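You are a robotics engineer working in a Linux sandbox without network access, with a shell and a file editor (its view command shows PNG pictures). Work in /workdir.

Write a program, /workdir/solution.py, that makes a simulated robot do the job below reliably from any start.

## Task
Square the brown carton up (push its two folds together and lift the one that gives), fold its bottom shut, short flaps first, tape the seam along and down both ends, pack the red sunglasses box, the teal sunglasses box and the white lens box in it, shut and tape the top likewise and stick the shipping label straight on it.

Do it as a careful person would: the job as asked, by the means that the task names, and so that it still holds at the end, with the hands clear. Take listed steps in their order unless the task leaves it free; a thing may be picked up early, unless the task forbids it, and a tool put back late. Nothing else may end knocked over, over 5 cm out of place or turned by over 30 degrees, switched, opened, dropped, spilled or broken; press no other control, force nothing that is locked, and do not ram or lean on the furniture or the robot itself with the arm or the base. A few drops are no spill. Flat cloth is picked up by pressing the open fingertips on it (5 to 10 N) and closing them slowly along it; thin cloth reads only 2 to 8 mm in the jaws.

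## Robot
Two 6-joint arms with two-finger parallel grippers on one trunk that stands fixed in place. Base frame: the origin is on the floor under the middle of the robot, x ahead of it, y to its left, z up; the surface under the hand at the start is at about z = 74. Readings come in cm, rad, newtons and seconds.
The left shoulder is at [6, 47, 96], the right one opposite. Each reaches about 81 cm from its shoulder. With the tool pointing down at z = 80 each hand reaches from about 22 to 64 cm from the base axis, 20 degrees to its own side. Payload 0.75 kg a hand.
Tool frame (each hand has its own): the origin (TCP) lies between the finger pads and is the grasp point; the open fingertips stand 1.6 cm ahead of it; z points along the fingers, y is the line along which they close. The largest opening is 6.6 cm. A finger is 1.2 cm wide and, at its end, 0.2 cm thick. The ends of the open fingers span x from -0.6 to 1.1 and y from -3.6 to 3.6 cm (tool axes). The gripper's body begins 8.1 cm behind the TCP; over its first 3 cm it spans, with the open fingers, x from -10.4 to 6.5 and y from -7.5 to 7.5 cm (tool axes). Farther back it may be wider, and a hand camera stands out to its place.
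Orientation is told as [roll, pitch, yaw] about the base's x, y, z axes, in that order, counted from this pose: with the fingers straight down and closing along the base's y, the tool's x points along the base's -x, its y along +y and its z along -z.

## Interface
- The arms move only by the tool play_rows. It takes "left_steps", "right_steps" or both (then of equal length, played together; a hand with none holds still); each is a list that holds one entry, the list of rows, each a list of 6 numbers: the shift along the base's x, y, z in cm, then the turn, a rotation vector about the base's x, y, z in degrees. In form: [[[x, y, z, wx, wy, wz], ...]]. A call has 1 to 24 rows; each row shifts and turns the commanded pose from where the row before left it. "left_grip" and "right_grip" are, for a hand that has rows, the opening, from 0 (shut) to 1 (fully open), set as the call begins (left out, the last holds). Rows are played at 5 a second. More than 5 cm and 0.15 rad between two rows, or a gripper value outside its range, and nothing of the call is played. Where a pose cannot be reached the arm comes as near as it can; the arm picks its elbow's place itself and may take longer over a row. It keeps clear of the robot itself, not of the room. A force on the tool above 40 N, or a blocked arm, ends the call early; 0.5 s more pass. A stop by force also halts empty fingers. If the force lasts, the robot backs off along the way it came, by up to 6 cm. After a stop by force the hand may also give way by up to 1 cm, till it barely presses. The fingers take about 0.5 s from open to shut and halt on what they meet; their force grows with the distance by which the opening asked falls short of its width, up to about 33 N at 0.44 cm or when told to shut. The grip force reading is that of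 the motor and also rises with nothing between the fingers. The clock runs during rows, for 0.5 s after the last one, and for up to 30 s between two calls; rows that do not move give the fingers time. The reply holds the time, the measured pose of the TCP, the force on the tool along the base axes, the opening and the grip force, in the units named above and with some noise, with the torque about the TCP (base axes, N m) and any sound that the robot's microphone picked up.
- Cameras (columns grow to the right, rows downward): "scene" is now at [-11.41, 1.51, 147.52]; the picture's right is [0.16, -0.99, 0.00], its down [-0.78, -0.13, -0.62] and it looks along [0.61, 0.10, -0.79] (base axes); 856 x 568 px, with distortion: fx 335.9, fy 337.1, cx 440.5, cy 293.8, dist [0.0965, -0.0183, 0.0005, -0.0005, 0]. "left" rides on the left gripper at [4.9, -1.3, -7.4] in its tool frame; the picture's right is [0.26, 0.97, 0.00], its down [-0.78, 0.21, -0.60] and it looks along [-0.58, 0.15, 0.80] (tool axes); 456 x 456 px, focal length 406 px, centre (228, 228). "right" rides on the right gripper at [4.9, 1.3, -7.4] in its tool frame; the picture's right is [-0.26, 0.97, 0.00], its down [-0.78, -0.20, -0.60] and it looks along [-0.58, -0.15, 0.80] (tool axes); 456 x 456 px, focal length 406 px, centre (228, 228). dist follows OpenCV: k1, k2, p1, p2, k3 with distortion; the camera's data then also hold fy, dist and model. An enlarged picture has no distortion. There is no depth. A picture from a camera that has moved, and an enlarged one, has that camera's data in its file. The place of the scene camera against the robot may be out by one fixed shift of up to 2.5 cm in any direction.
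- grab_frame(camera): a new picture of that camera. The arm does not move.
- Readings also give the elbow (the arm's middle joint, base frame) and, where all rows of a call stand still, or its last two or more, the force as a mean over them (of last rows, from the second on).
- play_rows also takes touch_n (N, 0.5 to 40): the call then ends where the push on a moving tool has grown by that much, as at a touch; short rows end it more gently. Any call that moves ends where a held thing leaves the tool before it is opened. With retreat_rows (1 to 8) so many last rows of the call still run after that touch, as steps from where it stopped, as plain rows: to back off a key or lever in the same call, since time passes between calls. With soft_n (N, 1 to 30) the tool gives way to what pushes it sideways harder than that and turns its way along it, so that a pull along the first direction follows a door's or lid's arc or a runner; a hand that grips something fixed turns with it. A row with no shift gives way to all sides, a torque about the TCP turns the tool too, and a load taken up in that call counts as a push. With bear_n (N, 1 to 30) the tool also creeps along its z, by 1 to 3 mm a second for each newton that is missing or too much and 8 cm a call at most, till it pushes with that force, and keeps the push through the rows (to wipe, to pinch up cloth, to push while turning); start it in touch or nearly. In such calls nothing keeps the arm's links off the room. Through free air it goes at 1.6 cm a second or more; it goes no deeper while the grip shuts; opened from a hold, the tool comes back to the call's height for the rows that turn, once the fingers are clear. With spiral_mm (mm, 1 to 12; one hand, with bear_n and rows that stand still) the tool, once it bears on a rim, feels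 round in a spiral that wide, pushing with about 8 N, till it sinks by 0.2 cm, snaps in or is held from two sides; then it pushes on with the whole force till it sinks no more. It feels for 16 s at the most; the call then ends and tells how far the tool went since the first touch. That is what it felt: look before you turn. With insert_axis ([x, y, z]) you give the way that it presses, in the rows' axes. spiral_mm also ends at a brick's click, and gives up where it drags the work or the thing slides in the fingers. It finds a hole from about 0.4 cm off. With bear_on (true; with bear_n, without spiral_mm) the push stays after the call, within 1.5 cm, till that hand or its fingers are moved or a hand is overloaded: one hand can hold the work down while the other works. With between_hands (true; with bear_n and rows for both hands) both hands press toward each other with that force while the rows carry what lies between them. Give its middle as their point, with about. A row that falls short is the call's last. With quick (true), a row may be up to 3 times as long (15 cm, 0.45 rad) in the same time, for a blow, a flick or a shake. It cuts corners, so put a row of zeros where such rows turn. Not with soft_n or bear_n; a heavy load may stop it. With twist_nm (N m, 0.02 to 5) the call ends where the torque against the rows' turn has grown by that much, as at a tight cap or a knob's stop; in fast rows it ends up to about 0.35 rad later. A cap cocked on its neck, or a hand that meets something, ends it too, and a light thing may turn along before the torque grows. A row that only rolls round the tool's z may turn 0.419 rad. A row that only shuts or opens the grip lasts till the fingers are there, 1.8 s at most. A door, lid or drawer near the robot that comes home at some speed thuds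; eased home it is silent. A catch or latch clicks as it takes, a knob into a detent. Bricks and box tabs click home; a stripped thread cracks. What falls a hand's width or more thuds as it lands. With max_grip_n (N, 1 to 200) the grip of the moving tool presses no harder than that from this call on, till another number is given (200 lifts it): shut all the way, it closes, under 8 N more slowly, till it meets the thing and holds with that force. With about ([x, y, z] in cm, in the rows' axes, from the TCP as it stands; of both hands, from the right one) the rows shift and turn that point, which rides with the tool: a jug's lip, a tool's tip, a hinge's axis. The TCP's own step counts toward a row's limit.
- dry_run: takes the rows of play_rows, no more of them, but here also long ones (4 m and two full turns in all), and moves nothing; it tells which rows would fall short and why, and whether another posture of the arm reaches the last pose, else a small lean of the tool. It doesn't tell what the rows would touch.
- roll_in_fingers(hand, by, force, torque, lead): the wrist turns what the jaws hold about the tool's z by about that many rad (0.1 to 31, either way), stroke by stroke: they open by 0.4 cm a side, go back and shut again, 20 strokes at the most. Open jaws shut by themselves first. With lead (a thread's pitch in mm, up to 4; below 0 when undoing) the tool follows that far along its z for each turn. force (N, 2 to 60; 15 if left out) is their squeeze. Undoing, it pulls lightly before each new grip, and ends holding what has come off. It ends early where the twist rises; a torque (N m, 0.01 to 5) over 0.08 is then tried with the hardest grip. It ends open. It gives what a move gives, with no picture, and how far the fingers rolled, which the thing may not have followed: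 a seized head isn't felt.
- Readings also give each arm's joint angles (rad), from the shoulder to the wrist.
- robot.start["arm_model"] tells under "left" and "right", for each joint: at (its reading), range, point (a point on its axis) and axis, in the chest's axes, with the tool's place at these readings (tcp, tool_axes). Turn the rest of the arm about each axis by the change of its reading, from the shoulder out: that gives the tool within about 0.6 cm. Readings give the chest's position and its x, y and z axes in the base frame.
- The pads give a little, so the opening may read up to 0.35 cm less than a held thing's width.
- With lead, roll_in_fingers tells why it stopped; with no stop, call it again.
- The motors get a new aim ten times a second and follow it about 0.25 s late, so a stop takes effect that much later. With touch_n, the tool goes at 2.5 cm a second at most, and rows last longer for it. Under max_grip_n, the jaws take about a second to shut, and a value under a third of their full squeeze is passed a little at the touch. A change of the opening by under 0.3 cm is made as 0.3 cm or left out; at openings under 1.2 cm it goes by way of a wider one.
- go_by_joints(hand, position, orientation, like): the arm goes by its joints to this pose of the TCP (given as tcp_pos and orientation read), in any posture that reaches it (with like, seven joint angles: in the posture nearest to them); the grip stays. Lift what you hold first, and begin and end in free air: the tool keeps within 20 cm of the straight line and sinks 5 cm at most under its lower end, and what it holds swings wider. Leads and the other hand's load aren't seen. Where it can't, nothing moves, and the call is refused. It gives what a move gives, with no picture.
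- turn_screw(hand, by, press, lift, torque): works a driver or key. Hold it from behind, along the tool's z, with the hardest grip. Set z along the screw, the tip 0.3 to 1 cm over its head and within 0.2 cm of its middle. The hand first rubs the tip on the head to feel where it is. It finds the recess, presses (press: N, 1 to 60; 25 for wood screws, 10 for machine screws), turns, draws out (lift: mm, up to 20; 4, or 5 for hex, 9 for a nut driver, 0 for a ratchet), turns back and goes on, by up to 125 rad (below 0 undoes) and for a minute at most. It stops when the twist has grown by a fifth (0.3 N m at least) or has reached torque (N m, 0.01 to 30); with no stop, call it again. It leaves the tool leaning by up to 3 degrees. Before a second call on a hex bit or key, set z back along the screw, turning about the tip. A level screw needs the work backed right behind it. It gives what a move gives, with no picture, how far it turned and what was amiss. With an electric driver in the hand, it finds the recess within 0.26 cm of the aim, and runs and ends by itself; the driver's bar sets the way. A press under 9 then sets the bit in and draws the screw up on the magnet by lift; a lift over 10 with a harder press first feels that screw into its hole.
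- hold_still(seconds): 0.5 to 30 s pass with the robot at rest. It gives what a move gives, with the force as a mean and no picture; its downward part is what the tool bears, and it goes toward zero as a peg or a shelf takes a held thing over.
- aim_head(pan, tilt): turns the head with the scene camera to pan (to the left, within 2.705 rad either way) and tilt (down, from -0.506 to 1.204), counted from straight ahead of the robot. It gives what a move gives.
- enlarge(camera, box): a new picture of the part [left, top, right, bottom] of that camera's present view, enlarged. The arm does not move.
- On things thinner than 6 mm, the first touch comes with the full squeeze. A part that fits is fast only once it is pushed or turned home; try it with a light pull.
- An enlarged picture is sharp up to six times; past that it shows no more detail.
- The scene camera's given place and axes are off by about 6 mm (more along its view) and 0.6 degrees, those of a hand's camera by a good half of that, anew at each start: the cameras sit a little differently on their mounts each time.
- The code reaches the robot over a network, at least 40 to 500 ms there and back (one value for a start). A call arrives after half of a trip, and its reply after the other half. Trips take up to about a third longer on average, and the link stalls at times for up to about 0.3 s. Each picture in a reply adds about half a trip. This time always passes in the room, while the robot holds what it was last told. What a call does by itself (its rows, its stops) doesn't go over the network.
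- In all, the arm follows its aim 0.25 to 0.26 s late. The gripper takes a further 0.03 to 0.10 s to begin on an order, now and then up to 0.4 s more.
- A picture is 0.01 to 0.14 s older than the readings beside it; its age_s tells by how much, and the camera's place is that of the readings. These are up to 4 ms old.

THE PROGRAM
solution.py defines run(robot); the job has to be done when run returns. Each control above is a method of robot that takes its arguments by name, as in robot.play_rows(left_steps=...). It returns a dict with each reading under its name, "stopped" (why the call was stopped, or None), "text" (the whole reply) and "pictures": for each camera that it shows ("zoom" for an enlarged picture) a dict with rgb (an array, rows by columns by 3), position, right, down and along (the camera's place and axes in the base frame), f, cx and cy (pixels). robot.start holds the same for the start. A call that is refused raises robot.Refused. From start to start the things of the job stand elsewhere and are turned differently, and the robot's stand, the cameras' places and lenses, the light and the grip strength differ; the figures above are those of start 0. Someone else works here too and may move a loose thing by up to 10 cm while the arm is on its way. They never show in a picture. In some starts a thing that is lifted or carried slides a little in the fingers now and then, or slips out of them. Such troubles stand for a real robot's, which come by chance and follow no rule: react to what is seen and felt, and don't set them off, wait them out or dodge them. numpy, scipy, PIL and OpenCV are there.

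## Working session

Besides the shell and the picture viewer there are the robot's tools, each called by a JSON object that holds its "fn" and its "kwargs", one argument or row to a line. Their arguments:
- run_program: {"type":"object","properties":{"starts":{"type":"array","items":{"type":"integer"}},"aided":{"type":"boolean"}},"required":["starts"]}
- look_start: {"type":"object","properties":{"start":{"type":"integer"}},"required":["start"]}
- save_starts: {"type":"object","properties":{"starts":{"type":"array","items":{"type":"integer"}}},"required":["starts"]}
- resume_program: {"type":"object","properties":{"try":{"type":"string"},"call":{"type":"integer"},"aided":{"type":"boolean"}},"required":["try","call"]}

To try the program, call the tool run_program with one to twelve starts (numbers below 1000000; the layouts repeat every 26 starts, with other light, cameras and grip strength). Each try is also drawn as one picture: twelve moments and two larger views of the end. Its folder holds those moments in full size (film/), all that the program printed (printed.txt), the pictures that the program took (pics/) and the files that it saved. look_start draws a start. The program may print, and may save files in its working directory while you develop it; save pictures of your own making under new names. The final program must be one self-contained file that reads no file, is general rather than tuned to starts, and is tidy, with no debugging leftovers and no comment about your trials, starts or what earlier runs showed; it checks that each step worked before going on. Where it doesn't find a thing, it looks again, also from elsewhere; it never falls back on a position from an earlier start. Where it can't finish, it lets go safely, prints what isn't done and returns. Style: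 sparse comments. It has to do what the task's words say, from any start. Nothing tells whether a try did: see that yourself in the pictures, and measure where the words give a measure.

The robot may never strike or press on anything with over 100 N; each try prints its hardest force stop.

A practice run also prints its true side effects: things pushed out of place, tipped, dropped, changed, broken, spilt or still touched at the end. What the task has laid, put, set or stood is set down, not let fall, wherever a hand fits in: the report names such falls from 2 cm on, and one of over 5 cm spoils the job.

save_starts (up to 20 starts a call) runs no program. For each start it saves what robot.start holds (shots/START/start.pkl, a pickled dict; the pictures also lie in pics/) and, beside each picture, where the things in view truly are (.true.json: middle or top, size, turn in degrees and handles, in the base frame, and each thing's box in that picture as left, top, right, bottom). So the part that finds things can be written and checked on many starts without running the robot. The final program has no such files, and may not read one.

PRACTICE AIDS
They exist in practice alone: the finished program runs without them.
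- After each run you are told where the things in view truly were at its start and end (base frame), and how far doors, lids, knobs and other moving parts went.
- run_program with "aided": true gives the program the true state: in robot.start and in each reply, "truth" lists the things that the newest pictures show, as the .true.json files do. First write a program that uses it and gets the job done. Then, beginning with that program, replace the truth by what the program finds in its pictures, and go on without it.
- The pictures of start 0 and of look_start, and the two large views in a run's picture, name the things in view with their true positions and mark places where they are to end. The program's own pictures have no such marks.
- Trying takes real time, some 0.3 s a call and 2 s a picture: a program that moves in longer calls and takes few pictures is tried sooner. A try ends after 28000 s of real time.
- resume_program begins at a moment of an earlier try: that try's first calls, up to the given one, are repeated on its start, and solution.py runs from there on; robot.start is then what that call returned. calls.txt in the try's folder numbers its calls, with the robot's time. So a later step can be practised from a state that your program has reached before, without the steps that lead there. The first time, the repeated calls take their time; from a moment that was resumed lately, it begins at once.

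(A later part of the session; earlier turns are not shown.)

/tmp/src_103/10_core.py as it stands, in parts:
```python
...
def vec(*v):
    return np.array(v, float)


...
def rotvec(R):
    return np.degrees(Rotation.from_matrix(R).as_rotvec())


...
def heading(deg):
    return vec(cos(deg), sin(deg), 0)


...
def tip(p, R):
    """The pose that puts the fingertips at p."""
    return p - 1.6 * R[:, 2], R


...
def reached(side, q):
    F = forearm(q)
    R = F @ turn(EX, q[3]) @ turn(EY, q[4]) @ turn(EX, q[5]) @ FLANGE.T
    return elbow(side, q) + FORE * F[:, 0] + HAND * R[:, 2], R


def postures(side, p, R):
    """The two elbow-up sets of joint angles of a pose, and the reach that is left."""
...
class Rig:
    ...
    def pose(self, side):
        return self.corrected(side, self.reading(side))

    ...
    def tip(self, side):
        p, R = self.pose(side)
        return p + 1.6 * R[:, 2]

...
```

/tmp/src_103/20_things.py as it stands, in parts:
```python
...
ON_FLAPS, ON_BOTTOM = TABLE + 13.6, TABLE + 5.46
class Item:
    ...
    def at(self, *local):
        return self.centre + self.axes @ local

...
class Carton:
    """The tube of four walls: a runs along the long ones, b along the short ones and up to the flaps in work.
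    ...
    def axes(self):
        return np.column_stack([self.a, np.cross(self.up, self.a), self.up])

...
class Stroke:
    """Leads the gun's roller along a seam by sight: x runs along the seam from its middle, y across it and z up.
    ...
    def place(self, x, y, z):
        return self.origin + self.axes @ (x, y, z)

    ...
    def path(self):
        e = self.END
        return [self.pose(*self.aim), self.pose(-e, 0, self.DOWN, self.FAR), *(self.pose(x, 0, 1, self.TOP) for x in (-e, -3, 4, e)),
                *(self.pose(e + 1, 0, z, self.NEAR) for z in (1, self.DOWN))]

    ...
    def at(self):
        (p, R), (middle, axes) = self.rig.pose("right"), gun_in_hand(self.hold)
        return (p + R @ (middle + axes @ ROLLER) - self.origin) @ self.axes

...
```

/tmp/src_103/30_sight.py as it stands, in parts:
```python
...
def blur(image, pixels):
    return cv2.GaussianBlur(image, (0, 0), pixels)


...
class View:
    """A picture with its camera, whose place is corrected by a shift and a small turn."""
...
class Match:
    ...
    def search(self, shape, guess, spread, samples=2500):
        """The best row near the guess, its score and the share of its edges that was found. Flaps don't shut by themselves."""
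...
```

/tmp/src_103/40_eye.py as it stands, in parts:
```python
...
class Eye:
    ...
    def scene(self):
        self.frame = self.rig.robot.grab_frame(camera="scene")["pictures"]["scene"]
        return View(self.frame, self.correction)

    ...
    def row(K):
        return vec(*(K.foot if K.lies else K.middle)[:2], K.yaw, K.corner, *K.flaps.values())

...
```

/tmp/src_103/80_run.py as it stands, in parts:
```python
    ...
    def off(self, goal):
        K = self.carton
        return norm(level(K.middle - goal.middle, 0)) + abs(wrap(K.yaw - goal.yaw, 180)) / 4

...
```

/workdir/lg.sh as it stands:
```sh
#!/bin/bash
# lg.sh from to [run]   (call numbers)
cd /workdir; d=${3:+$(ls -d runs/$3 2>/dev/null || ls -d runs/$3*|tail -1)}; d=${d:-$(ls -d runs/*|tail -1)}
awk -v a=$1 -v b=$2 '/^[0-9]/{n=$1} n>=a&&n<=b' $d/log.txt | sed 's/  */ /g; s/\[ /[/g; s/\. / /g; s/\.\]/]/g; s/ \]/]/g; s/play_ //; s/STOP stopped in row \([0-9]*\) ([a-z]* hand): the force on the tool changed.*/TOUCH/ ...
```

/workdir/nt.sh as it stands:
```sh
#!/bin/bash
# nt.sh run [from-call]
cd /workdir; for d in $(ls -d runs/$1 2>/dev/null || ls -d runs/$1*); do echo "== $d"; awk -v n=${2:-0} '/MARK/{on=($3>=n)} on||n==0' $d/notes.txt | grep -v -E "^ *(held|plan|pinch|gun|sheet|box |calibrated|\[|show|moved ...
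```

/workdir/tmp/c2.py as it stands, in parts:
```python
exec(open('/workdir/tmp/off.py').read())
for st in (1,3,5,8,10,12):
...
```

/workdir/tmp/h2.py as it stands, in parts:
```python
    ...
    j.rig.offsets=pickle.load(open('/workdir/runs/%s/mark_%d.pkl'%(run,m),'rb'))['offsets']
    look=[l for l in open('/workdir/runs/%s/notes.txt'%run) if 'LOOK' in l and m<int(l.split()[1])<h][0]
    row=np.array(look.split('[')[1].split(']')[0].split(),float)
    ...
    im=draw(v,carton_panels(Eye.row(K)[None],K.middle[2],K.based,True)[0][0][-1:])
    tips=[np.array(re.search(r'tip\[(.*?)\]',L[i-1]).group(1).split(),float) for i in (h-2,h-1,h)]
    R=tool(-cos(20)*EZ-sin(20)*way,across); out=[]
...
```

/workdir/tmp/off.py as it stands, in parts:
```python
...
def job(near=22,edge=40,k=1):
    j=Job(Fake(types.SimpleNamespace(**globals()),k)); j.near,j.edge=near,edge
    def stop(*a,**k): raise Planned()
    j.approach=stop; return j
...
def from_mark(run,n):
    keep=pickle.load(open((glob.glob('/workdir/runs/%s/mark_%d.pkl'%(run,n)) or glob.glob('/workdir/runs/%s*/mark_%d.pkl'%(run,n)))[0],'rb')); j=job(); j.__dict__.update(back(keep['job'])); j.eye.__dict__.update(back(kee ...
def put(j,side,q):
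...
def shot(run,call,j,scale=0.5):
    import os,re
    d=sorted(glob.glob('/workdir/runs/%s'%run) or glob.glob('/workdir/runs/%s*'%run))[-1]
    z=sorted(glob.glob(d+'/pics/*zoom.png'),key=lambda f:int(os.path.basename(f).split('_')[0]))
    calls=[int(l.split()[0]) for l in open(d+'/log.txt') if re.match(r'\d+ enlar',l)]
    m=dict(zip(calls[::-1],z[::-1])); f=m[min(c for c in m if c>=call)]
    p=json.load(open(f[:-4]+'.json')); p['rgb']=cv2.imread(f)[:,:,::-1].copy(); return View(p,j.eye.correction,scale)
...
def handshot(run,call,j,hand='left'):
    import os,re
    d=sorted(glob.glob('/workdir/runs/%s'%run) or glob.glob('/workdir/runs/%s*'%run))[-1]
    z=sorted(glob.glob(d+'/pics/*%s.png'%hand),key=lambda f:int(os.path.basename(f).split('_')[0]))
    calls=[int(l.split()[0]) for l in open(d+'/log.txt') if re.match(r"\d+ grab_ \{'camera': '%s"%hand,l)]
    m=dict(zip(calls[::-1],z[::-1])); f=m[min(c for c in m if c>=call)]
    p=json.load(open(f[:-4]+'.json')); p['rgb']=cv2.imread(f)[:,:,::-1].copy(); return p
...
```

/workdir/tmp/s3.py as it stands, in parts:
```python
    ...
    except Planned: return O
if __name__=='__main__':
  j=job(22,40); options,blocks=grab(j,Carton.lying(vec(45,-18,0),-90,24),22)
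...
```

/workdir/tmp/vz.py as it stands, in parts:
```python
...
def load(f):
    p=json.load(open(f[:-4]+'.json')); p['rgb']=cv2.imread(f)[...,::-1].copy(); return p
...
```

View /workdir/tmp/m.png

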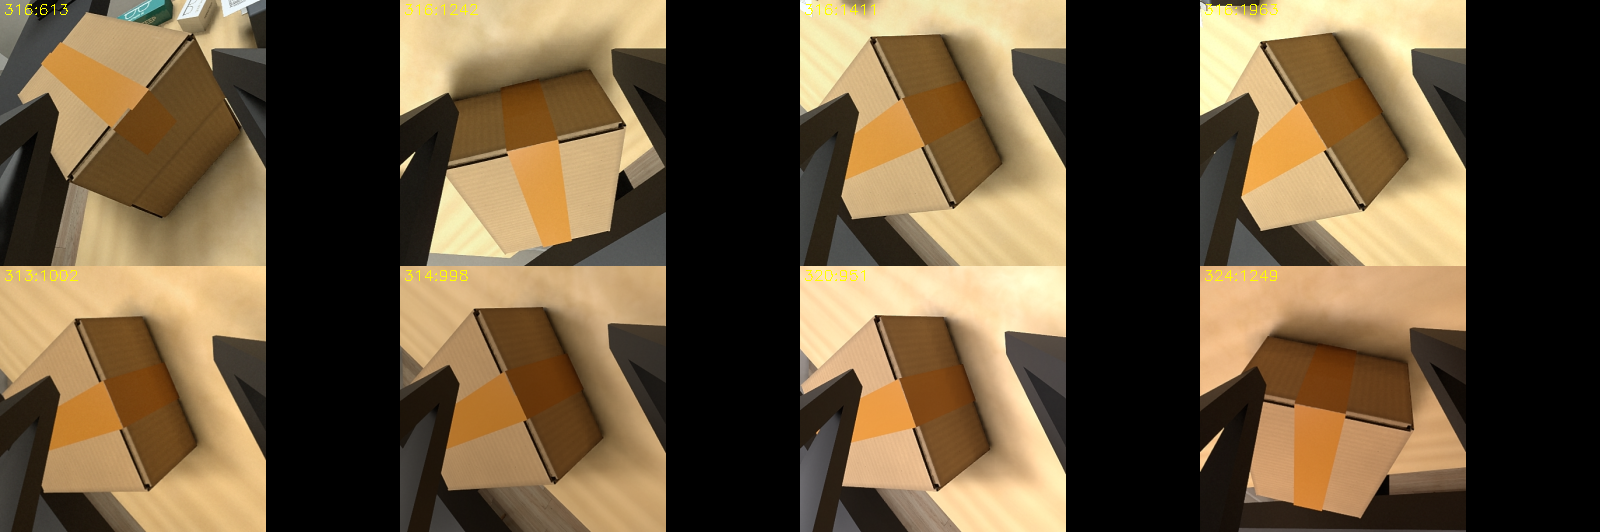

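```bash
cd /workdir && sed -n '1,95p' src/30_sight.py
```

```text
# ---------------------------------------------------------------- finding shapes in pictures

def ramp(x, low, high):
    return np.clip((x - low) / (high - low), 0, 1)


def blur(image, pixels):
    return cv2.GaussianBlur(image, (0, 0), pixels)


def percentile(values, mask, share):
    return np.percentile(values[mask] if mask.any() else values, share)


class View:
    """A picture with its camera, whose place is corrected by a shift and a small turn."""

    def __init__(self, picture, correction=np.zeros(6), scale=1.0):
        self.rgb = cv2.resize(picture["rgb"], None, fx=scale, fy=scale, interpolation=cv2.INTER_AREA).astype(np.float32)
        self.origin = vec(*picture["position"]) + correction[:3]
        self.axes = spin(correction[3:]) @ np.column_stack([picture[k] for k in ("right", "down", "along")])
        self.f = scale * vec(picture["f"], picture.get("fy", picture["f"]))
        self.centre = scale * (vec(picture["cx"], picture["cy"]) + 0.5) - 0.5
        self.bulge = picture.get("dist", (0, 0))[:2]
        self.size, self.whole = vec(*self.rgb.shape[1::-1]), "dist" in picture

    def stretch(self, xy):
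        q = np.minimum((xy ** 2).sum(-1, keepdims=True), 3)
        return 1 + q * (self.bulge[0] + q * self.bulge[1])

    def project(self, points):
        d = (points - self.origin) @ self.axes
        xy = d[..., :2] / np.maximum(d[..., 2:], 1)
        return (xy * self.stretch(xy) if self.bulge[0] else xy) * self.f + self.centre

    def on_plane(self, pixels, z):
        xy = bent = (np.asarray(pixels, float) - self.centre) / self.f
        for _ in range(6):
            xy = bent / self.stretch(xy)
        way = np.concatenate([xy, np.ones_like(xy[..., :1])], -1) @ self.axes.T
        return self.origin + way * (z - self.origin[2]) / np.minimum(way[..., 2:], -1e-3)

    def pixels_per_cm(self, p):
        return self.f[0] / max(1.0, (p - self.origin) @ self.axes[:, 2])

    def index(self, points):
        """Rows and columns of points, and whether they are in the picture."""
        uv = np.rint(self.project(points))
        near = np.clip(uv, 0, self.size - 1).astype(np.int32)
        return near[..., 1], near[..., 0], (near == uv).all(-1)

    def at(self, image, points):
        rows, columns, inside = self.index(points)
        return image[rows, columns] * inside

    def cover(self, balls):
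        mask = np.zeros(self.rgb.shape[:2], np.uint8)
        for *p, r in balls:
            if (p - self.origin) @ self.axes[:, 2] > 8:
                cv2.circle(mask, tuple(int(c) for c in self.project(vec(*p))), int((r + 0.7) * self.pixels_per_cm(vec(*p))), 1, -1)
        return mask > 0

    def colour(self, name):
        """How much each pixel looks like the named colour, from 0 to 1. The table's wood sets the scale."""
        r, g, b = np.log(blur(self.rgb, 0.7) + 4).transpose(2, 0, 1)
        x, y = r - g, g - b
        wooden = ramp(x, -0.05, 0.03) * ramp(x, 0.55, 0.45) * ramp(y, 0.12, 0.2) * ramp(y, 0.75, 0.6)
        light = g - percentile(g, wooden > 0.9, 80)
        table = (wooden > 0.9) & (r < np.log(252)) & (light > -0.4)
        if name == "brown":
            hue = blur(x / np.maximum(x + y, 0.1), 1.5)
            card = wooden * np.maximum(ramp(hue - percentile(hue, table, 25), 0.005, 0.04), ramp(light, -0.3, -0.9))
            return np.maximum(card, 0.7 * self.colour("orange"))
        if name == "white":
            return ramp(x + y - percentile(x + y, table, 60), -0.33, -0.42) * ramp(x, -0.25, -0.12) * ramp(light, -0.3, -0.05)
        if name == "pale":
            return ramp((x + y) / max(0.2, percentile(x + y, table, 60)), 0.55, 0.35) * ramp(light, -0.1, 0.1)
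        return {"red": ramp(x - np.maximum(y, 0), 0.25, 0.45), "teal": ramp(x, -0.1, -0.3) * ramp(y, -0.3, -0.2),
                "orange": ramp(y, 0.62, 0.85) * ramp(x - y, 0.1, -0.1),
                "black": ramp(light, -0.5, -0.9) * ramp(np.abs(x) + np.abs(y), 0.75, 0.55)}[name]

    def edges(self, length):
        """For twelve directions, how sharp an edge of this length runs through each pixel."""
        log = np.log(self.rgb + 12)
        layers = blur(np.dstack([log.mean(2), 0.7 * (log[..., 0] - log[..., 2])]), 0.9)
        gx, gy = (cv2.Sobel(layers, cv2.CV_32F, k, 1 - k, scale=1 / 8) for k in (1, 0))
        n = int(length / 2) + 1
        v, u = np.mgrid[-n:n + 1, -n:n + 1]
        steep = []
        for t in range(0, 180, 15):
            line = np.exp(-((u * cos(t) + v * sin(t)) / (0.7 * n)) ** 2 - ((v * cos(t) - u * sin(t)) / 0.7) ** 2)
            across = (gy * cos(t) - gx * sin(t)).astype(np.float32)
            steep.append(np.abs(cv2.filter2D(across, -1, line / line.sum())).max(2))
```

```bash
cd /workdir && cat > tmp/t1.py <<'E'
exec(open('/workdir/tmp/off.py').read())
import re
np.set_printoptions(precision=2)
def handview(run,call,j,side,offsets,k=0):
    pic=handshot(run,call,j,side); s=1 if side=='left' else -1
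    lens=vec(4.9,-1.3*s,-7.4); C=np.column_stack([vec(0.26*s,0.97,0),vec(-0.78,0.205*s,-0.6),vec(-0.58,0.15*s,0.8)]); u,_,v=np.linalg.svd(C); C=u@v
    R=np.column_stack([pic[n] for n in ('right','down','along')])@C.T; at=vec(*pic['position']); p=at-R@lens
    q,S=reached(side,postures(side,p,R)[0][k]+offsets[side])
    return View(pic,np.r_[q+S@R.T@(at-p)-at,rotvec(S@R.T)],0.7)
def keep(run,n): return pickle.load(open('/workdir/runs/%s/mark_%d.pkl'%(run,n),'rb'))
def contrast(view,pts,across):
    log=np.log(blur(view.rgb,0.7)+4); y=log[...,1]-log[...,2]
    mid,l,r=(np.mean([view.at(y,np.array(pts)+d*across) for d in ds],axis=0) for ds in ((-1,0,1),(-5.5,-4.5),(4.5,5.5)))
    return mid-(l+r)/2
if __name__=='__main__':
  for run in sys.argv[1:]:
    lines=open('/workdir/runs/%s/notes.txt'%run).read().splitlines()
    for i,l in enumerate(lines):
        if l.split()[:1]==['tape'] and l.count('1')>6:
            look=next(x for x in lines[i::-1] if 'LOOK' in x); m=int(next(x for x in lines[i::-1] if 'MARK' in x).split()[2])
            n=int(look.split()[1]); row=[float(x) for x in re.search(r'\[(.*?)\]',look).group(1).split()]
            j=from_mark(run,m); K=Carton(vec(row[0],row[1],ON_FLAPS if 'z88' in look else ON_BOTTOM),heading(row[2])); st=Stroke(j.eye,K)
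            e=12.36; out=[]
            out.append(contrast(shot(run,n+1,j),[st.place(e,0,-z) for z in (1,3,5)],st.axes[:,1]))
            out.append(contrast(handview(run,n+1,j,'right',keep(run,m)['offsets']),[st.place(-e,0,-z) for z in (1,3,5)],st.axes[:,1]))
            print(run[4:],n,look.split()[2],l.split('[')[1].replace(' ','')[12:16],*out)
E
python3 tmp/t1.py 103_start{13,14,15,16,17,18,20,22,23,24} 101_start3 101_start6 102_start3 2>&1 | head -70
```

```text
start13 542 z88 1111 [ 0.54  0.5  -0.  ] [0.31 0.34 0.39]
start13 997 z79 1111 [0.45 0.4  0.  ] [0.47 0.47 0.52]
start14 521 z88 1111 [0.57 0.55 0.  ] [0.52 0.52 0.54]
start14 993 z79 1111 [ 0.71  0.63 -0.02] [0.81 0.58 0.57]
start15 578 z88 1111 [0.55 0.52 0.51] [0.53 0.42 0.41]
start16 610 z88 0011 [ 0.    0.   -0.01] [0.41 0.43 0.44]
start16 636 z88 0011 [ 0.    0.01 -0.01] [0.58 0.3  0.37]
start16 776 z88 1111 [0.58 0.55 0.51] [0.54 0.31 0.35]
start16 1238 z79 1101 [0.48 0.42 0.46] [0.07 0.47 0.5 ]
start16 1268 z79 1101 [0.48 0.39 0.47] [0.06 0.41 0.44]
start16 1406 z79 1101 [0.51 0.46 0.47] [0.17 0.42 0.45]
start16 1544 z79 1101 [0.49 0.45 0.47] [0.15 0.44 0.45]
start16 1685 z79 1101 [0.52 0.45 0.47] [0.16 0.41 0.38]
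start16 1823 z79 1101 [0.5  0.47 0.47] [0.07 0.41 0.4 ]
start16 1958 z79 1101 [0.51 0.41 0.47] [0.15 0.41 0.43]
start17 519 z88 0001 [-0.   -0.01 -0.01] [0.18 0.48 0.43]
start17 544 z88 0001 [-0.02  0.01  0.01] [0.25 0.4  0.38]
start17 682 z88 0111 [ 0.01  0.68 -0.02] [0.46 0.39 0.36]
start17 825 z88 1111 [0.72 0.7  0.68] [0.42 0.37 0.32]
start17 1282 z79 1111 [0.49 0.46 0.46] [0.43 0.49 0.37]
start18 556 z88 1111 [ 0.55  0.52 -0.01] [0.56 0.54 0.53]
start18 1026 z79 1111 [0.5  0.46 0.42] [0.22 0.52 0.52]
start20 496 z88 1111 [ 0.53  0.5  -0.  ] [0.44 0.43 0.45]
start20 946 z79 1111 [0.5  0.44 0.  ] [0.51 0.42 0.44]
start22 530 z88 1111 [0.5  0.46 0.46] [0.51 0.39 0.43]
start22 995 z79 1111 [0.45 0.44 0.42] [0.6  0.5  0.53]
start23 631 z88 1111 [0.57 0.53 0.51] [0.35 0.53 0.56]
start23 1145 z79 1111 [0.48 0.36 0.42] [0.5  0.63 0.64]
start24 578 z88 1111 [0.52 0.49 0.48] [0.54 0.37 0.39]
start24 1102 z79 1101 [0.47 0.45 0.41] [0.3  0.42 0.41]
start24 1244 z79 1111 [0.51 0.49 0.46] [0.61 0.43 0.46]
start3 559 z88 00] [-0.    0.    0.45] [ 0.1  -0.01 -0.01]
start3 687 z88 1100 [0.51 0.46 0.45] [-0.   -0.02 -0.02]
start3 817 z88 1110 [0.5  0.47 0.45] [ 0.43 -0.02  0.  ]
start3 946 z88 1110 [0.51 0.47 0.46] [ 0.48 -0.01 -0.01]
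start3 1071 z88 1110 [0.52 0.5  0.49] [ 0.37 -0.01  0.  ]
start3 1203 z88 1110 [0.54 0.5  0.48] [ 0.38  0.   -0.  ]
start3 1339 z88 1110 [0.56 0.51 0.51] [0.37 0.   0.  ]
start3 1468 z88 1110 [0.55 0.53 0.51] [ 0.41 -0.01  0.  ]
start3 1598 z88 1110 [0.55 0.52 0.52] [ 0.42  0.   -0.01]
start3 1738 z88 1110 [0.59 0.55 0.53] [ 0.38  0.   -0.01]
start3 1868 z88 1110 [0.57 0.54 0.52] [ 0.39 -0.02  0.02]
start3 2003 z88 1110 [0.57 0.54 0.53] [ 0.42  0.01 -0.  ]
start3 2135 z88 1110 [0.56 0.53 0.54] [0.37 0.   0.01]
start6 516 z88 1100 [ 0.51  0.48 -0.  ] [-0.02 -0.02 -0.  ]
start6 654 z88 1100 [ 0.52  0.49 -0.  ] [-0.02  0.01 -0.01]
start6 778 z88 1100 [0.52 0.49 0.5 ] [-0.02  0.    0.  ]
start6 914 z88 1100 [0.53 0.51 0.51] [-0.01  0.02  0.02]
start6 1044 z88 1100 [0.55 0.52 0.52] [-0.02 -0.02 -0.  ]
start6 1172 z88 1100 [0.57 0.52 0.55] [-0.01  0.    0.  ]
start6 1301 z88 1100 [0.58 0.57 0.55] [-0.01 -0.01  0.  ]
start6 1439 z88 1100 [0.58 0.56 0.55] [-0.   -0.02 -0.  ]
start6 1564 z88 1100 [0.61 0.56 0.58] [-0.    0.    0.01]
start6 1689 z88 1100 [0.63 0.59 0.57] [-0.01 -0.   -0.01]
start6 1816 z88 1100 [0.62 0.58 0.57] [-0.01 -0.01 -0.01]
start6 1947 z88 1100 [0.6  0.58 0.57] [-0.01 -0.    0.  ]
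start6 2075 z88 1100 [0.62 0.59 0.57] [0.01 0.   0.01]
```

```bash
cd /workdir && for s in 13 14 20 18 22 23 24; do grep -h "WALL.* 30\. *\]" runs/103_start$s/notes.txt | sed 's/  */ /g' | cut -c1-110 | sed "s/^/$s/"; done; W=130 ./lg.sh 508 524 103_start13 | grep -v enlar
```

```text
13 WALL 516 aim [10.38 -0.61 0.6 30. ] free [11.82 0.11 -2.37] true [12.14 0.32 -2.59] rise 31 axis [0.01 1. 0.0
13 WALL 970 aim [ 9.92 -0.75 -0.3 30. ] free [11.6 -0.1 -2.69] true [12.14 0.18 -2.87] rise 32 axis [0.01 1. 0.0
14 WALL 496 aim [ 9.81 -0.5 1.31 30. ] free [11.66 -0. -2.03] true [12.68 0.23 -2.37] rise 33 axis [0.02 1. 0. ]
14 WALL 966 aim [10.13 -0.97 -0.16 30. ] free [11.8 -0.12 -2.94] true [12.55 -0.09 -3.6 ] rise 34 axis [0.03 1. 
20 WALL 472 aim [10.3 -0.42 0.08 30. ] free [11.8 0.04 -2.69] true [12.58 0.41 -3.27] rise 33 axis [0.03 1. 0.01
20 WALL 920 aim [10.24 -0.67 -0.11 30. ] free [11.4 -0.13 -3.44] true [12.15 -0.19 -3.31] rise 32 axis [-0.02 1.
18 WALL 531 aim [10.13 -0.4 0.02 30. ] free [11.98 -0.01 -3.08] true [12.61 0.13 -3.5 ] rise 33 axis [0.01 1. 0.
18 WALL 1000 aim [ 9.72 -0.63 -0.18 30. ] free [11.42 -0.06 -2.91] true [11.42 -0.06 -2.91] rise 31 axis [-0.01 
22 WALL 496 aim [ 9.94 -0.36 1.42 30. ] free [12.03 -0.02 -1.75] true [13. 0.09 -2.38] rise 33 axis [0.03 1. 0.0
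22 WALL 969 aim [10.76 -1.22 -0.3 30. ] free [12.08 -0.02 -3.27] true [12.91 -0.04 -3.6 ] rise 32 axis [0.03 1. 
23 WALL 606 aim [ 9.63 -0.72 -0.41 30. ] free [11.74 -0.03 -3.17] true [12.76 0.09 -3.81] rise 34 axis [ 0.02 1.
23 WALL 1118 aim [ 9.84 -0.89 -0.33 30. ] free [11.77 -0.2 -3.09] true [12.61 -0.02 -3.53] rise 34 axis [0.01 1.
24 WALL 552 aim [ 9.89 -0.38 -0.37 30. ] free [11.52 -0. -2.96] true [12.69 0.01 -3.6 ] rise 33 axis [ 0.01 1. -
24 WALL 1076 aim [ 9.7 -1.25 -0.25 30. ] free [11.35 -0.05 -3.26] true [12.7 0.25 -4.45] rise 35 axis [ 0.04 1. 
24 WALL 1218 aim [10.09 -1.43 -0.29 30. ] free [11.7 -0.08 -3.22] true [11.99 0.18 -3.56] rise 31 axis [0.01 1. 
508 R d[0.5 -0.2 -0] tip[14.7 7.4 102.6] F[-1 6 -4] g2.2 
509 R d[0.4 -0.3 -0] tip[15.1 7.1 102.6] F[-1 7 -4] g2.2 
510 R d[0.4 -0.3 -0] tip[15.5 6.9 102.7] F[-2 6 -4] g2.2 
511 R d[0.4 -0.3 -0] tip[15.9 6.6 102.6] F[-1 7 -4] g2.2 
512 R d[0.4 -0.4 -0] tip[16 6.4 102.9] F[-4 8 -4] g2.2 
513 R d[0.4 -0.4 -0] tip[16.1 6.1 103] F[-5 10 -3] g2.2 
514 R d[0.4 -0.3 -0] tip[16.1 5.7 103.1] F[-6 10 -2] g2.2 
515 R d[0.4 -0.3 -0] tip[16.5 5.4 103.1] F[-6 8 -2] g2.2 
517 R d[0 0.1 1] tip[16.9 5.4 103.4] F[-4 1 -7] g2.2 
518 R d[-0.1 0 0.8] tip[17 5.5 104.1] F[-2 1 -6] g2.2 
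519 R d[-0.2 0 0.6] tip[17 5.5 104.7] F[-3 2 -7] g2.2 
520 R d[-0.1 0 -1.5] tip[17 5.4 104.5] F[-4 6 -2] g2.2 
521 R d[-0.1 0.1 -1.5] tip[16.9 5.2 103.4] F[-2 4 -2] g2.2 
522 R d[-0.1 0.2 -1.5] tip[17 5.2 102.7] F[-0 1 -2] g2.2 
523 R d[-0.1 0.1 -1.5] tip[17 5.2 101.3] F[0 1 -3] g2.2 
524 R d[-0.1 0.1 -1] tip[17 5.1 100.3] F[0 0 -2] g2.2 
```

```bash
cd /workdir && grep -h "TROUBLE" runs/103_start{13,14,15,17,18,20,22,23,24,16}/notes.txt | sed 's/ *TROUBLE //; s/; the comm.*//' | cut -c1-110 | head -0; for s in 13 14 15 16 17 18 20 22 23 24; do grep -h TROUBLE runs/103_start$s/notes.txt | sed "s/ *TROUBLE /$s:/; s/; the comm.*//; s/stopped in row//" | cut -c1-100 | head -6; done; grep -h "^1218 \|^1214 " runs/103_start16/calls.txt | cut -c1-400; n=$(grep "blocked" runs/103_start22/notes.txt | awk '{print $2}'); W=130 ./lg.sh $((n-6)) $((n+4)) 103_start22
```

```text
13:400  18 (right hand): the held thing left the tool
13:1022  2 (left hand): the force on the tool passed its limit at 45 N (the readings are from after 
15:184  5 (left hand): the held thing left the tool
15:938  7 (right hand): the held thing left the tool
15:1032 the tape gun isn't to be seen
15:1052 the tape gun isn't to be seen
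15:1072 the tape gun isn't to be seen
15:1092 the tape gun isn't to be seen
16:159  3 (left hand): the force on the tool passed its limit at 40 N (the readings are from after t
16:243 the red box isn't where it was
16:589 the seam runs out of reach
16:1218  4 (right hand): the arm was blocked
17:499 the seam runs out of reach
18:183 the white box isn't where it was
18:888  9 (right hand): the held thing left the tool
22:511  4 (right hand): the arm was blocked
23:126  4 (left hand): the held thing left the tool
23:176 the white box isn't where it was
23:1174  7 (left hand): the held thing left the tool
23:1197 the label isn't to be seen
23:1214 the label isn't to be seen
23:1231 the label isn't to be seen
24:751 the teal box isn't where it was
24:772  4 (left hand): the held thing left the tool
1214 2469.8 s play_rows
1218 2478.8 s play_rows
505 R d[-0.1 0.1 -0.6] tip[20.6 5.3 99.2] F[-2 3 -0] g2.3 
506 R d[-0 0 -0.6] tip[20.6 5.4 98.6] F[-3 3 -2] g2.3 
507 R d[-1.8 1.8 -0] tip[19.6 6.7 97.9] F[2 -6 -5] g2.3 
508 R d[0.1 -0.3 13.7] tip[19.5 7.1 111.5] F[0 -4 -4] g2.3 
509 L d[0.1 0 6] tip[36.4 -4 95.3] F[-1 2 -1] g3.9 
510 L d[-10.5 55.5 9.2] tip[26.8 52.2 105.9] F[3 -1 2] g3.9 
511 R d[30.4 -29.8 7.6] tip[21.1 7.5 101.2] F[-1 2 -3] g2.3 STOP stopped in row 4 (right hand): the arm was blocked
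512 {left_grip: 0.9} L d[0 0 -0] tip[26.7 52.2 105.9] F[-2 -1 -1] g6.0 
513 R d[0.1 -1.2 7.4] tip[21.3 6.4 108.8] F[0 -6 -6] g2.3 
514 R d[28.2 -21.2 14.1] tip[50.3 -14 121.1] F[5 7 -1] g2.2 
515 R d[3.1 -31.2 -21.3] tip[52.3 -46.4 100.1] F[5 1 -3] g2.2 
```

```bash
cd /workdir && python3 - <<'E'
exec(open('/workdir/tmp/off.py').read())
import re
for run,n in (('103_start22',511),('103_start16',1218),('103_start13',527)):
    lines=open('/workdir/runs/%s/notes.txt'%run).read().splitlines()
    look=[l for l in lines if 'LOOK' in l and int(l.split()[1])<n][-1]; row=[float(x) for x in re.search(r'\[(.*?)\]',look).group(1).split()]
    j=job(); K=Carton(vec(row[0],row[1],ON_FLAPS if 'z88' in look else ON_BOTTOM),heading(row[2])); st=Stroke(j.eye,K); print(run,row[:3])
    for a in ((11.5,0,1,80),(11.7,0,-3,30),(14.2,0,-3.8,30),(14.2,0,10.2,30),(8,0,9,45),(0,0,9,70),(-12,0,9,90)):
        p,R=st.pose(*a); b,sp=postures('right',p,R); print('  ',a,tip(p,R)[0]+3.2*R[:,2],b[0],round(sp,1))
E
grep -A1 -E "^(50[5-9]|51[01]) " runs/103_start22/log.txt | grep TEXT | cut -c1-500
```

```text
103_start22 [36.6, -13.4, -44.0]
   (11.5, 0, 1, 80) [ 29.9  -4.3 112.4] [ 71.    0.1  86.1 -28.1  59.   28.1] 12.5
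   (11.7, 0, -3, 30) [ 19.5   5.7 102.1] [ 97.2  36.6  65.8 -68.2  89.2  34.5] 6.7
   (14.2, 0, -3.8, 30) [ 17.7   7.4 101.3] [ 98.9  41.7  58.2 -67.9  91.7  32.8] 5.0
   (14.2, 0, 10.2, 30) [ 17.7   7.4 115.3] [ 98.9  48.4  18.4 -72.1 103.3   1.5] 0.1
   (8, 0, 9, 45) [ 24.8   0.6 117.3] [ 89.3  18.9  59.4 -57.6  88.1  19.4] 5.3
   (0, 0, 9, 70) [ 35.9 -10.1 120.2] [ 62.4  -1.3  74.  -27.5  69.3   9.3] 8.8
   (-12, 0, 9, 90) [ 49.1 -22.8 120.1] [ 22.4   2.6  67.6  16.9  70.1 -23.6] 7.2
103_start16 [37.3, -14.4, -48.0]
   (11.5, 0, 1, 80) [ 31.3  -4.9 104.3] [ 70.    2.1  99.2 -35.8  47.7  41.3] 17.0
   (11.7, 0, -3, 30) [21.6  5.8 94. ] [ 94.8  45.   66.6 -68.   87.2  43.7] 6.9
   (14.2, 0, -3.8, 30) [19.9  7.7 93.2] [ 96.4  50.2  58.2 -67.4  89.8  41.2] 5.0
   (14.2, 0, 10.2, 30) [ 19.9   7.7 107.2] [ 96.4  44.9  41.1 -68.9  98.2  20.4] 2.0
   (8, 0, 9, 45) [ 26.5   0.4 109.2] [ 87.4  20.1  73.2 -59.   81.9  33.3] 8.6
   (0, 0, 9, 70) [ 36.8 -11.  112.1] [ 61.7  -3.4  92.2 -33.6  57.1  21.6] 14.5
   (-12, 0, 9, 90) [ 49.1 -24.7 111.9] [ 21.2  -2.8  90.   17.7  53.1 -26.4] 13.7
103_start13 [35.8, -13.1, -39.4]
   (11.5, 0, 1, 80) [ 28.4  -4.6 112.4] [ 71.6  -2.6  89.3 -25.7  56.7  24.1] 13.5
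   (11.7, 0, -3, 30) [ 17.3   4.6 102.1] [100.   31.6  74.6 -68.7  86.2  37.4] 9.0
   (14.2, 0, -3.8, 30) [ 15.3   6.2 101.3] [101.9  36.   68.4 -68.2  88.5  36.4] 7.4
   (14.2, 0, 10.2, 30) [ 15.3   6.2 115.3] [101.9  35.2  42.8 -69.7  98.1  11.8] 2.3
   (8, 0, 9, 45) [ 22.9  -0.1 117.3] [ 91.4  13.9  66.8 -57.2  84.7  20.1] 7.0
   (0, 0, 9, 70) [ 34.8  -9.8 120.2] [ 62.4  -3.3  76.3 -24.6  67.1   5.2] 9.5
   (-12, 0, 9, 90) [ 49.  -21.5 120.1] [ 22.7   4.6  65.   19.6  71.9 -27.4] 6.5
```

```bash
cd /workdir && W=150 ./lg.sh 146 161 103_start16 | grep -v enlar; W=150 ./nt.sh 103_start16 | head -12; grep -A3 "plan left 0.21" runs/103_start13/notes.txt | head -0;  grep sheet runs/103_start13/notes.txt | tail -6; W=150 ./lg.sh 1014 1066 103_start13 | grep -v -E "enlar|grab"
```

```text
146 grab_ {camera: scene} 
148 grab_ {camera: scene} 
152 L d[7.7 -56.1 -23.7] tip[35 -4.2 81.7] F[-2 4 1] g6.6 
153 L d[-0 0 -1.5] tip[35.2 -4.5 80.6] F[0 -0 1] g6.6 
154 L d[0 -0.2 0.4] tip[35.2 -4.5 80.5] F[-2 5 0] g6.6 
155 {touch_n: 9} L d[-0 0.1 -5.2] tip[35.4 -4.9 77.1] F[0 0 4] g6.5 TOUCH
156 {touch_n: 14} L d[0 0 -2.8] tip[35.8 -5.5 77] F[-4 6 12] g6.5 
157 {touch_n: 14} L d[0 0 -2.6] tip[36.3 -6.3 76.8] F[-5 10 25] g6.5 
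158 {touch_n: 14} L d[-0 0 -2.4] tip[36.8 -7.1 76.6] F[-7 14 33] g6.5 
159 {touch_n: 14} L d[-0 0 -2.2] tip[37 -7.6 76.7] F[-3 2 7] g6.6 STOP stopped in row 3 (left hand): the force on the tool passed its limit at 40 N (t
160 {left_grip: 1.0} L d[0 -0 0] tip[37 -7.6 76.7] F[-2 2 5] g6.6 
161 {right_grip: 0.45} R d[0 -0 -0] tip[26.7 -52 106.1] F[-0 1 0] g3.0 
== runs/103_start16
@80 LOOK 84 lies [40.8 -26.6 -90.6 2 0 0 0 0] | truth None None {}
 table left [43.97 8.83 74.95]
 table right [32.38 -63.55 74.16]
@106 LOOK 109 lies [40.6 -26.4 -90.1 2 0 0 0 0] | truth None None {}
 park teal left [0 0 -1] [30.25 21.5 76.1] 180
 gap teal 5.29
@140 LOOK 143 lies [40.6 -26.4 -89.9 2 0 0 0 0] | truth None None {}
 park red left [0 -0.17 -0.98] [49.75 21.5 76.1] 0
 TROUBLE 159 stopped in row 3 (left hand): the force on the tool passed its limit at 40 N (the readings are from after the stop); the commanded pose i
@168 LOOK 171 lies [41.1 -28.2 -91.7 2 0 0 0 0] | truth None None {}
 park white right [-0.57 0.39 -0.72] [43.75 12.5 76] 255
   sheet [56.78  7.14 35.95] 37.05402143360702 0.9279361975807041
   sheet [56.61  7.12 35.44] 38.701037864495454 0.93964996327973
   sheet [58.01  7.1  35.79] 40.992704146918925 0.8285602311495932
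   sheet [56.56  7.11 35.55] 37.82101752484312 0.9193325186615106
   sheet [58.03  7.17 33.16] 38.94263681858519 0.9396402329860933
   sheet [ 34.88 -16.79 -30.86] 41.658471966290776 0.9304572236773704
1015 {left_grip: 1.0} L d[0 0 -0] tip[26.1 51.3 106.1] F[-0 -0 -1] g6.5 
1016 L d[28.4 -41.5 -9.6] tip[54.5 9 96.2] F[-4 3 -0] g6.5 
1018 {left_grip: 0.53} L d[0 0 0] tip[54.6 8.9 96.3] F[-2 2 0] g3.5 
1019 L d[-3.9 -2.8 -8.9] tip[51.1 7.7 87.2] F[-4 4 1] g3.5 
1020 L d[-1.5 -4.6 0.2] tip[50.5 3 88.4] F[-0 1 1] g3.5 
1021 L d[0.8 0.6 -7.9] tip[51.6 2.7 85.9] F[-10 16 30] g3.5 
1022 L d[-0 0.3 -1.4] tip[51.9 2.4 85.9] F[-1 1 0] g3.5 STOP stopped in row 2 (left hand): the force on the tool passed its limit at 45 N (the reading
1023 {left_grip: 0.83} L d[0 -0 -0] tip[51.8 2.4 85.9] F[1 -4 1] g5.5 
1024 {right_grip: 1.0} R d[0 -0 -0] tip[27.3 -52.2 106] F[-0 0 -1] g6.6 
1025 L d[-0 -0 2.5] tip[51.8 2.6 86.5] F[2 -2 -3] g5.5 
1026 L d[-0 -0 2.5] tip[51.8 2.6 88.8] F[0 0 -2] g5.5 
1027 L d[-24.2 49.6 16.5] tip[26.7 51.4 107.7] F[2 1 2] g5.5 
1028 go_by {hand: left} L d[0 0 0] tip[26.3 51.5 106.1] F[3 0 2] g5.5 
1029 R d[-0.3 0.2 0.4] tip[27.2 -52.1 106.2] F[2 -1 2] g6.6 
1030 go_by {hand: right} R d[0 0 0] tip[27.1 -52 105.9] F[2 -0 1] g6.6 
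MARK stick
1031 L d[0 0 0] tip[26.3 51.5 106.1] F[2 -0 1] g5.5 
1032 R d[0 0 0] tip[27.1 -52 105.9] F[2 0 1] g6.6 
1037 {left_grip: 1.0} L d[0 0 -0] tip[26.3 51.5 106] F[2 -0 1] g6.5 
1038 L d[28.3 -41.5 -9.6] tip[54.7 9.3 96.3] F[-3 2 -0] g6.5 
1040 {left_grip: 0.53} L d[0 0 0] tip[54.8 9.2 96.4] F[-2 0 0] g3.5 
1041 L d[-4 -0.6 -9.9] tip[51 10.1 86.2] F[-3 5 0] g3.5 
1042 L d[-1.5 -6.2 1.2] tip[50.3 4 88.4] F[-1 3 2] g3.5 
1043 L d[0.9 0.6 -7.9] tip[51.2 3.8 83.2] F[-2 5 4] g3.5 
1044 L d[0.1 0.4 -1.4] tip[51.4 3.6 83.3] F[-3 4 4] g3.5 
1045 L d[3.3 2.2 0] tip[55.1 6.4 82.6] F[0 -2 4] g3.5 
1046 L d[-0.5 0.1 -1.2] tip[55.1 6.4 82.6] F[-4 -2 4] g3.5 
1047 {left_grip: 0.0, max_grip_n: 200} L d[0 -0 -0] tip[55.3 6.4 82.6] F[-0 1 5] g0.0 
1048 L d[-5.8 -4.7 11.5] tip[48.4 3 86.5] F[-0 1 -1] g0.0 
1049 L d[-0.5 -0.3 1] tip[47.9 2.6 87.5] F[-0 0 -2] g0.0 
1050 L d[-0 -0 2.5] tip[47.9 2.4 90] F[0 1 -2] g0.0 
1051 L d[-12.4 -17.3 4.1] tip[35.1 -16.7 93.8] F[0 -4 -2] g0.0 
1052 go_by {hand: left} L d[0 0 0] tip[35.1 -16.7 93.8] F[2 -4 -1] g0.0 
1054 L d[0.2 0 -3.4] tip[35.3 -16.8 93.6] F[1 0 1] g0.0 
1055 L d[-0.2 -0.1 0.4] tip[35.1 -16.9 93.4] F[-0 -1 0] g0.0 
1056 L d[-1.9 1.5 -7.7] tip[33.2 -15.4 86.4] F[-0 -1 1] g0.0 
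1057 {right_grip: 0.61} R d[0 -0 -0] tip[27 -51.9 106] F[1 0 1] g4.0 
1058 R d[11.6 30.5 -14.5] tip[37.8 -21.5 91.2] F[-2 -2 0] g4.0 
1059 R d[-1.2 0.9 -5] tip[37 -20.5 86.8] F[2 -0 1] g4.0 
1060 {touch_n: 7} R d[0 -0 -4.6] tip[36.9 -20.5 84.6] F[-1 -1 -0] g4.0 TOUCH
1061 {touch_n: 12} R d[0 -0 -3.4] tip[36.9 -20.4 84.6] F[1 0 2] g4.0 TOUCH
1062 R d[0 -0 -1.6] tip[36.9 -20.4 84.6] F[-3 -7 24] g4.0 
1063 {left_grip: 0.23} L d[0 0 0] tip[33.2 -15.2 85.8] F[1 -0 -0] g1.5 
1064 L d[-3.6 2.5 0.1] tip[29.6 -12.7 84.8] F[0 -4 -3] g1.5 
1065 L d[-2.5 1.8 5.8] tip[27.2 -11 90.9] F[0 -4 -3] g1.5 
1066 R d[-0 0 7] tip[36.5 -20.5 88.8] F[0 0 -2] g4.0 
MARK stick
```

```bash
cd /workdir && for d in runs/103_start{13,14,16,17,18,20,22,24} runs/102_start{5,6,9,11,12,28,30,33}; do echo -n "${d#runs/} "; awk '/MARK stick/{on=1} on' $d/notes.txt | grep -E "LOOK|sheet|plan left.*\(" | sed 's/  */ /g; s/\[ /[/g' | awk '/LOOK/{gsub(/\[/,""); printf "K(%s %s %s) ", $4,$5,$6; next} /sheet/{gsub(/[\[\]]/,""); printf "S(%.1f %.1f %.1f) ",$2,$3,$4; next} {printf "%s%s%s ",$4,$5,$6}' | cut -c1-230; echo; done | grep -v "^$"; W=150 ./lg.sh 1160 1184 103_start23 | grep -v -E "enlar|grab"
```

```text
103_start13 K(36.7 -14.6 -35.6) S(56.6 7.1 35.4) S(58.0 7.1 35.8) (-15,1,25) K(37.4 -15.6 -36.3) S(56.6 7.1 35.5) S(58.0 7.2 33.2) (-15,1,18) K(38.3 -19. -28.2) S(34.9 -16.8 -30.9) 
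103_start14 K(39.4 -15.5 -35.7) S(69.2 21.4 -4.0) S(69.6 21.6 -1.5) (0,-1,18) K(39.1 -14.8 -34.4) S(36.9 -18.3 -38.7) 
103_start16 K(39.1 -15.8 -32.2) S(55.8 4.1 0.1) S(55.4 4.1 1.4) (0,1,18) K(41.2 -14.6 -26.2) S(38.5 -18.1 -37.7) 
103_start17 K(37.6 -13.8 -37.1) S(51.9 27.8 11.6) S(52.6 28.1 12.6) (0,-1,18) K(37.6 -13.6 -37.4) S(34.6 -16.5 -37.4) 
103_start18 K(36.4 -15.1 -38.3) S(57.7 34.8 38.9) S(57.7 34.9 38.2) (0,1,18) K(36.4 -15.1 -38.8) S(33.2 -18.5 -39.5) 
103_start20 K(36.6 -14.8 -38.9) S(59.9 25.3 17.2) S(60.0 24.8 17.7) (0,1,18) K(36.5 -14.7 -38.6) S(34.0 -17.6 -36.9) 
103_start22 K(38. -14.8 -39.6) S(56.7 18.3 18.1) S(57.0 18.6 19.4) (0,-1,18) K(37.9 -14.6 -40.4) S(35.1 -17.3 -40.8) 
103_start24 K(39.4 -12.5 -35.1) S(55.7 13.4 -0.4) S(56.5 13.4 -4.7) (0,1,18) K(39.3 -12.4 -35.) S(36.2 -15.0 -30.0) 
102_start5 K(40.3 -15.2 -43.7) S(65.8 24.1 -0.7) S(66.0 24.1 1.0) (0,-1,18) K(39.9 -14.8 -43.2) S(37.3 -17.0 -43.1) 
102_start6 K(37.1 -14.2 -47.5) S(56.2 26.9 -11.2) S(56.0 27.1 -11.1) (0,-1,18) K(37.1 -14. -47.6) S(33.9 -17.1 -47.8) 
102_start9 K(36.8 -13.9 -41.3) S(58.8 19.1 2.0) S(59.3 20.1 0.5) (0,1,18) K(36.8 -13.7 -41.4) S(34.1 -16.7 -41.6) 
102_start11 K(38.3 -13.7 -35.9) S(61.5 13.7 -0.0) S(61.7 13.0 0.4) (0,-1,18) K(38.1 -13.5 -35.3) S(36.0 -16.1 -37.0) 
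102_start12 K(37.2 -15.1 -39.5) S(62.1 12.6 2.2) S(62.6 12.7 3.1) (0,-1,18) K(37. -14.8 -39.8) S(34.5 -17.6 -38.8) 
102_start28 K(36.6 -13.9 -39.2) S(64.5 10.8 17.7) S(65.0 10.8 14.9) (0,1,25) K(36.7 -13.7 -39.4) S(33.5 -16.5 -37.4) 
102_start30 K(37.6 -14.2 -44.3) S(57.1 13.1 17.3) S(57.5 13.0 19.7) (0,-1,18) K(37.4 -14.5 -45.9) S(35.3 -15.9 -47.8) 
102_start33 K(36.7 -15.1 -37.4) S(60.2 25.3 13.4) S(61.0 25.2 10.8) (0,1,18) K(36.8 -14.7 -37.6) S(34.3 -17.6 -34.6) 
1163 {left_grip: 1.0} L d[0 0 -0] tip[25.9 52 106] F[1 0 1] g6.5 
1164 L d[41.1 -34.7 -9.9] tip[67.6 16.9 95.7] F[-5 3 0] g6.5 
1166 {left_grip: 0.53} L d[0 0 0] tip[67.7 16.8 95.8] F[-6 3 -2] g3.4 
1167 L d[-12.8 19.4 18.1] tip[55.9 35.9 113.3] F[3 -0 1] g3.4 
1168 go_by {hand: left} L d[0 0 0] tip[58.7 35.8 136] F[1 1 -0] g3.4 
1169 L d[5.1 -15.2 -47.8] tip[62.2 20.2 88.7] F[0 0 2] g3.4 
1170 L d[0.8 -0.6 -8] tip[62.7 19.9 80.1] F[-2 1 2] g3.4 
1171 L d[0.4 -0.3 0.8] tip[63.1 19.7 80.4] F[-2 1 1] g3.4 
1172 L d[3.3 -2.3 0] tip[66.5 17.4 81] F[-4 2 1] g3.4 
1173 {left_grip: 0.0, max_grip_n: 200} L d[0 0 0] tip[66.7 17.3 81.4] F[-7 5 7] g0.0 
1174 L d[-7 4.9 9.1] tip[63.6 18.9 80] F[-0 1 -1] g0.0 STOP stopped in row 7 (left hand): the held thing left the tool
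1175 {left_grip: 0.45} L d[0 0 0] tip[63.7 18.9 80] F[1 0 0] g3.0 
1176 {right_grip: 1.0} R d[0 -0 -0] tip[26.3 -51.8 105.8] F[-1 0 -0] g6.5 
1177 L d[-1.9 1.3 0.9] tip[61.4 20 79.4] F[3 -2 -4] g3.0 
1178 L d[-8.2 6.5 57.5] tip[55.4 26 138.8] F[0 0 -1] g3.0 
1179 L d[2.8 9.2 -0] tip[58.5 35.7 138.9] F[1 -0 -1] g3.0 
1180 go_by {hand: left} L d[0 0 0] tip[38.6 42.9 105.4] F[4 -0 0] g3.0 
1181 L d[-12.2 8.9 -0.1] tip[26.4 51.9 106] F[2 1 1] g3.0 
1182 R d[-0.1 0.1 0.6] tip[26.3 -51.7 105.9] F[1 -0 -1] g6.5 
1183 go_by {hand: right} R d[0 0 0] tip[26.3 -51.8 106] F[2 -2 2] g6.5 
MARK stick
1184 L d[0 0 0] tip[26.3 51.8 106] F[3 0 1] g3.0 
```

```bash
cd /workdir && ls runs/103_start23/film | tail -3; python3 - <<'E'
import cv2,glob,numpy as np,os,re
d='/workdir/runs/103_start23'
exec(open('/workdir/tmp/off.py').read())
ims=[]
for c in (1165,1190,1191,1193,1195):
    p=handshot('103_start23',c,None); ims.append(cv2.resize(p['rgb'][:,:,::-1],(380,380)))
f=sorted(glob.glob(d+'/pics/*scene.png'),key=lambda f:int(os.path.basename(f).split('_')[0]))[-1]
im=cv2.imread(f); ims.append(cv2.resize(im[60:400,0:340],(380,380)))
cv2.imwrite('/workdir/tmp/m.png',np.vstack([np.hstack(ims[:3]),np.hstack(ims[3:])]))
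E
grep -E "^11(8[4-9]|9[0-7]) " runs/103_start23/log.txt | cut -c1-90
```

```text
09_2231s.png
10_2267s.png
11_2304s.png
1184 play_  L d[0. 0. 0.] tip[ 26.3  51.8 106. ] F[3. 0. 1.] g3.0 
1185 play_  R d[0. 0. 0.] tip[ 26.3 -51.8 106. ] F[2. 0. 0.] g6.5 
1186 enlar {'camera': 'scene'} 
1187 grab_ {'camera': 'scene'} 
1188 grab_ {'camera': 'scene'} 
1189 play_ {'left_grip': 1.0} L d[ 0.  0. -0.] tip[ 26.3  51.9 105.9] F[2. 1. 1.] g6.6 
1190 play_  L d[ 12.9 -25.3  -2.7] tip[ 38.3  26.2 103.5] F[-4.  1. -0.] g6.6 
1191 grab_ {'camera': 'left'} 
1192 play_  L d[  0.3 -21.7  -0.1] tip[ 38.8   4.5 103. ] F[-4.  4. -1.] g6.6 
1193 grab_ {'camera': 'left'} 
1194 play_  L d[20.  21.5 -0.1] tip[ 59.2  25.5 103. ] F[-6.  1. -2.] g6.6 
1195 grab_ {'camera': 'left'} 
1196 play_  L d[ -2.9 -16.7  -0.7] tip[ 56.7   8.8 102.4] F[ 2. -0.  1.] g6.6 
1197 grab_ {'camera': 'left'} 
```

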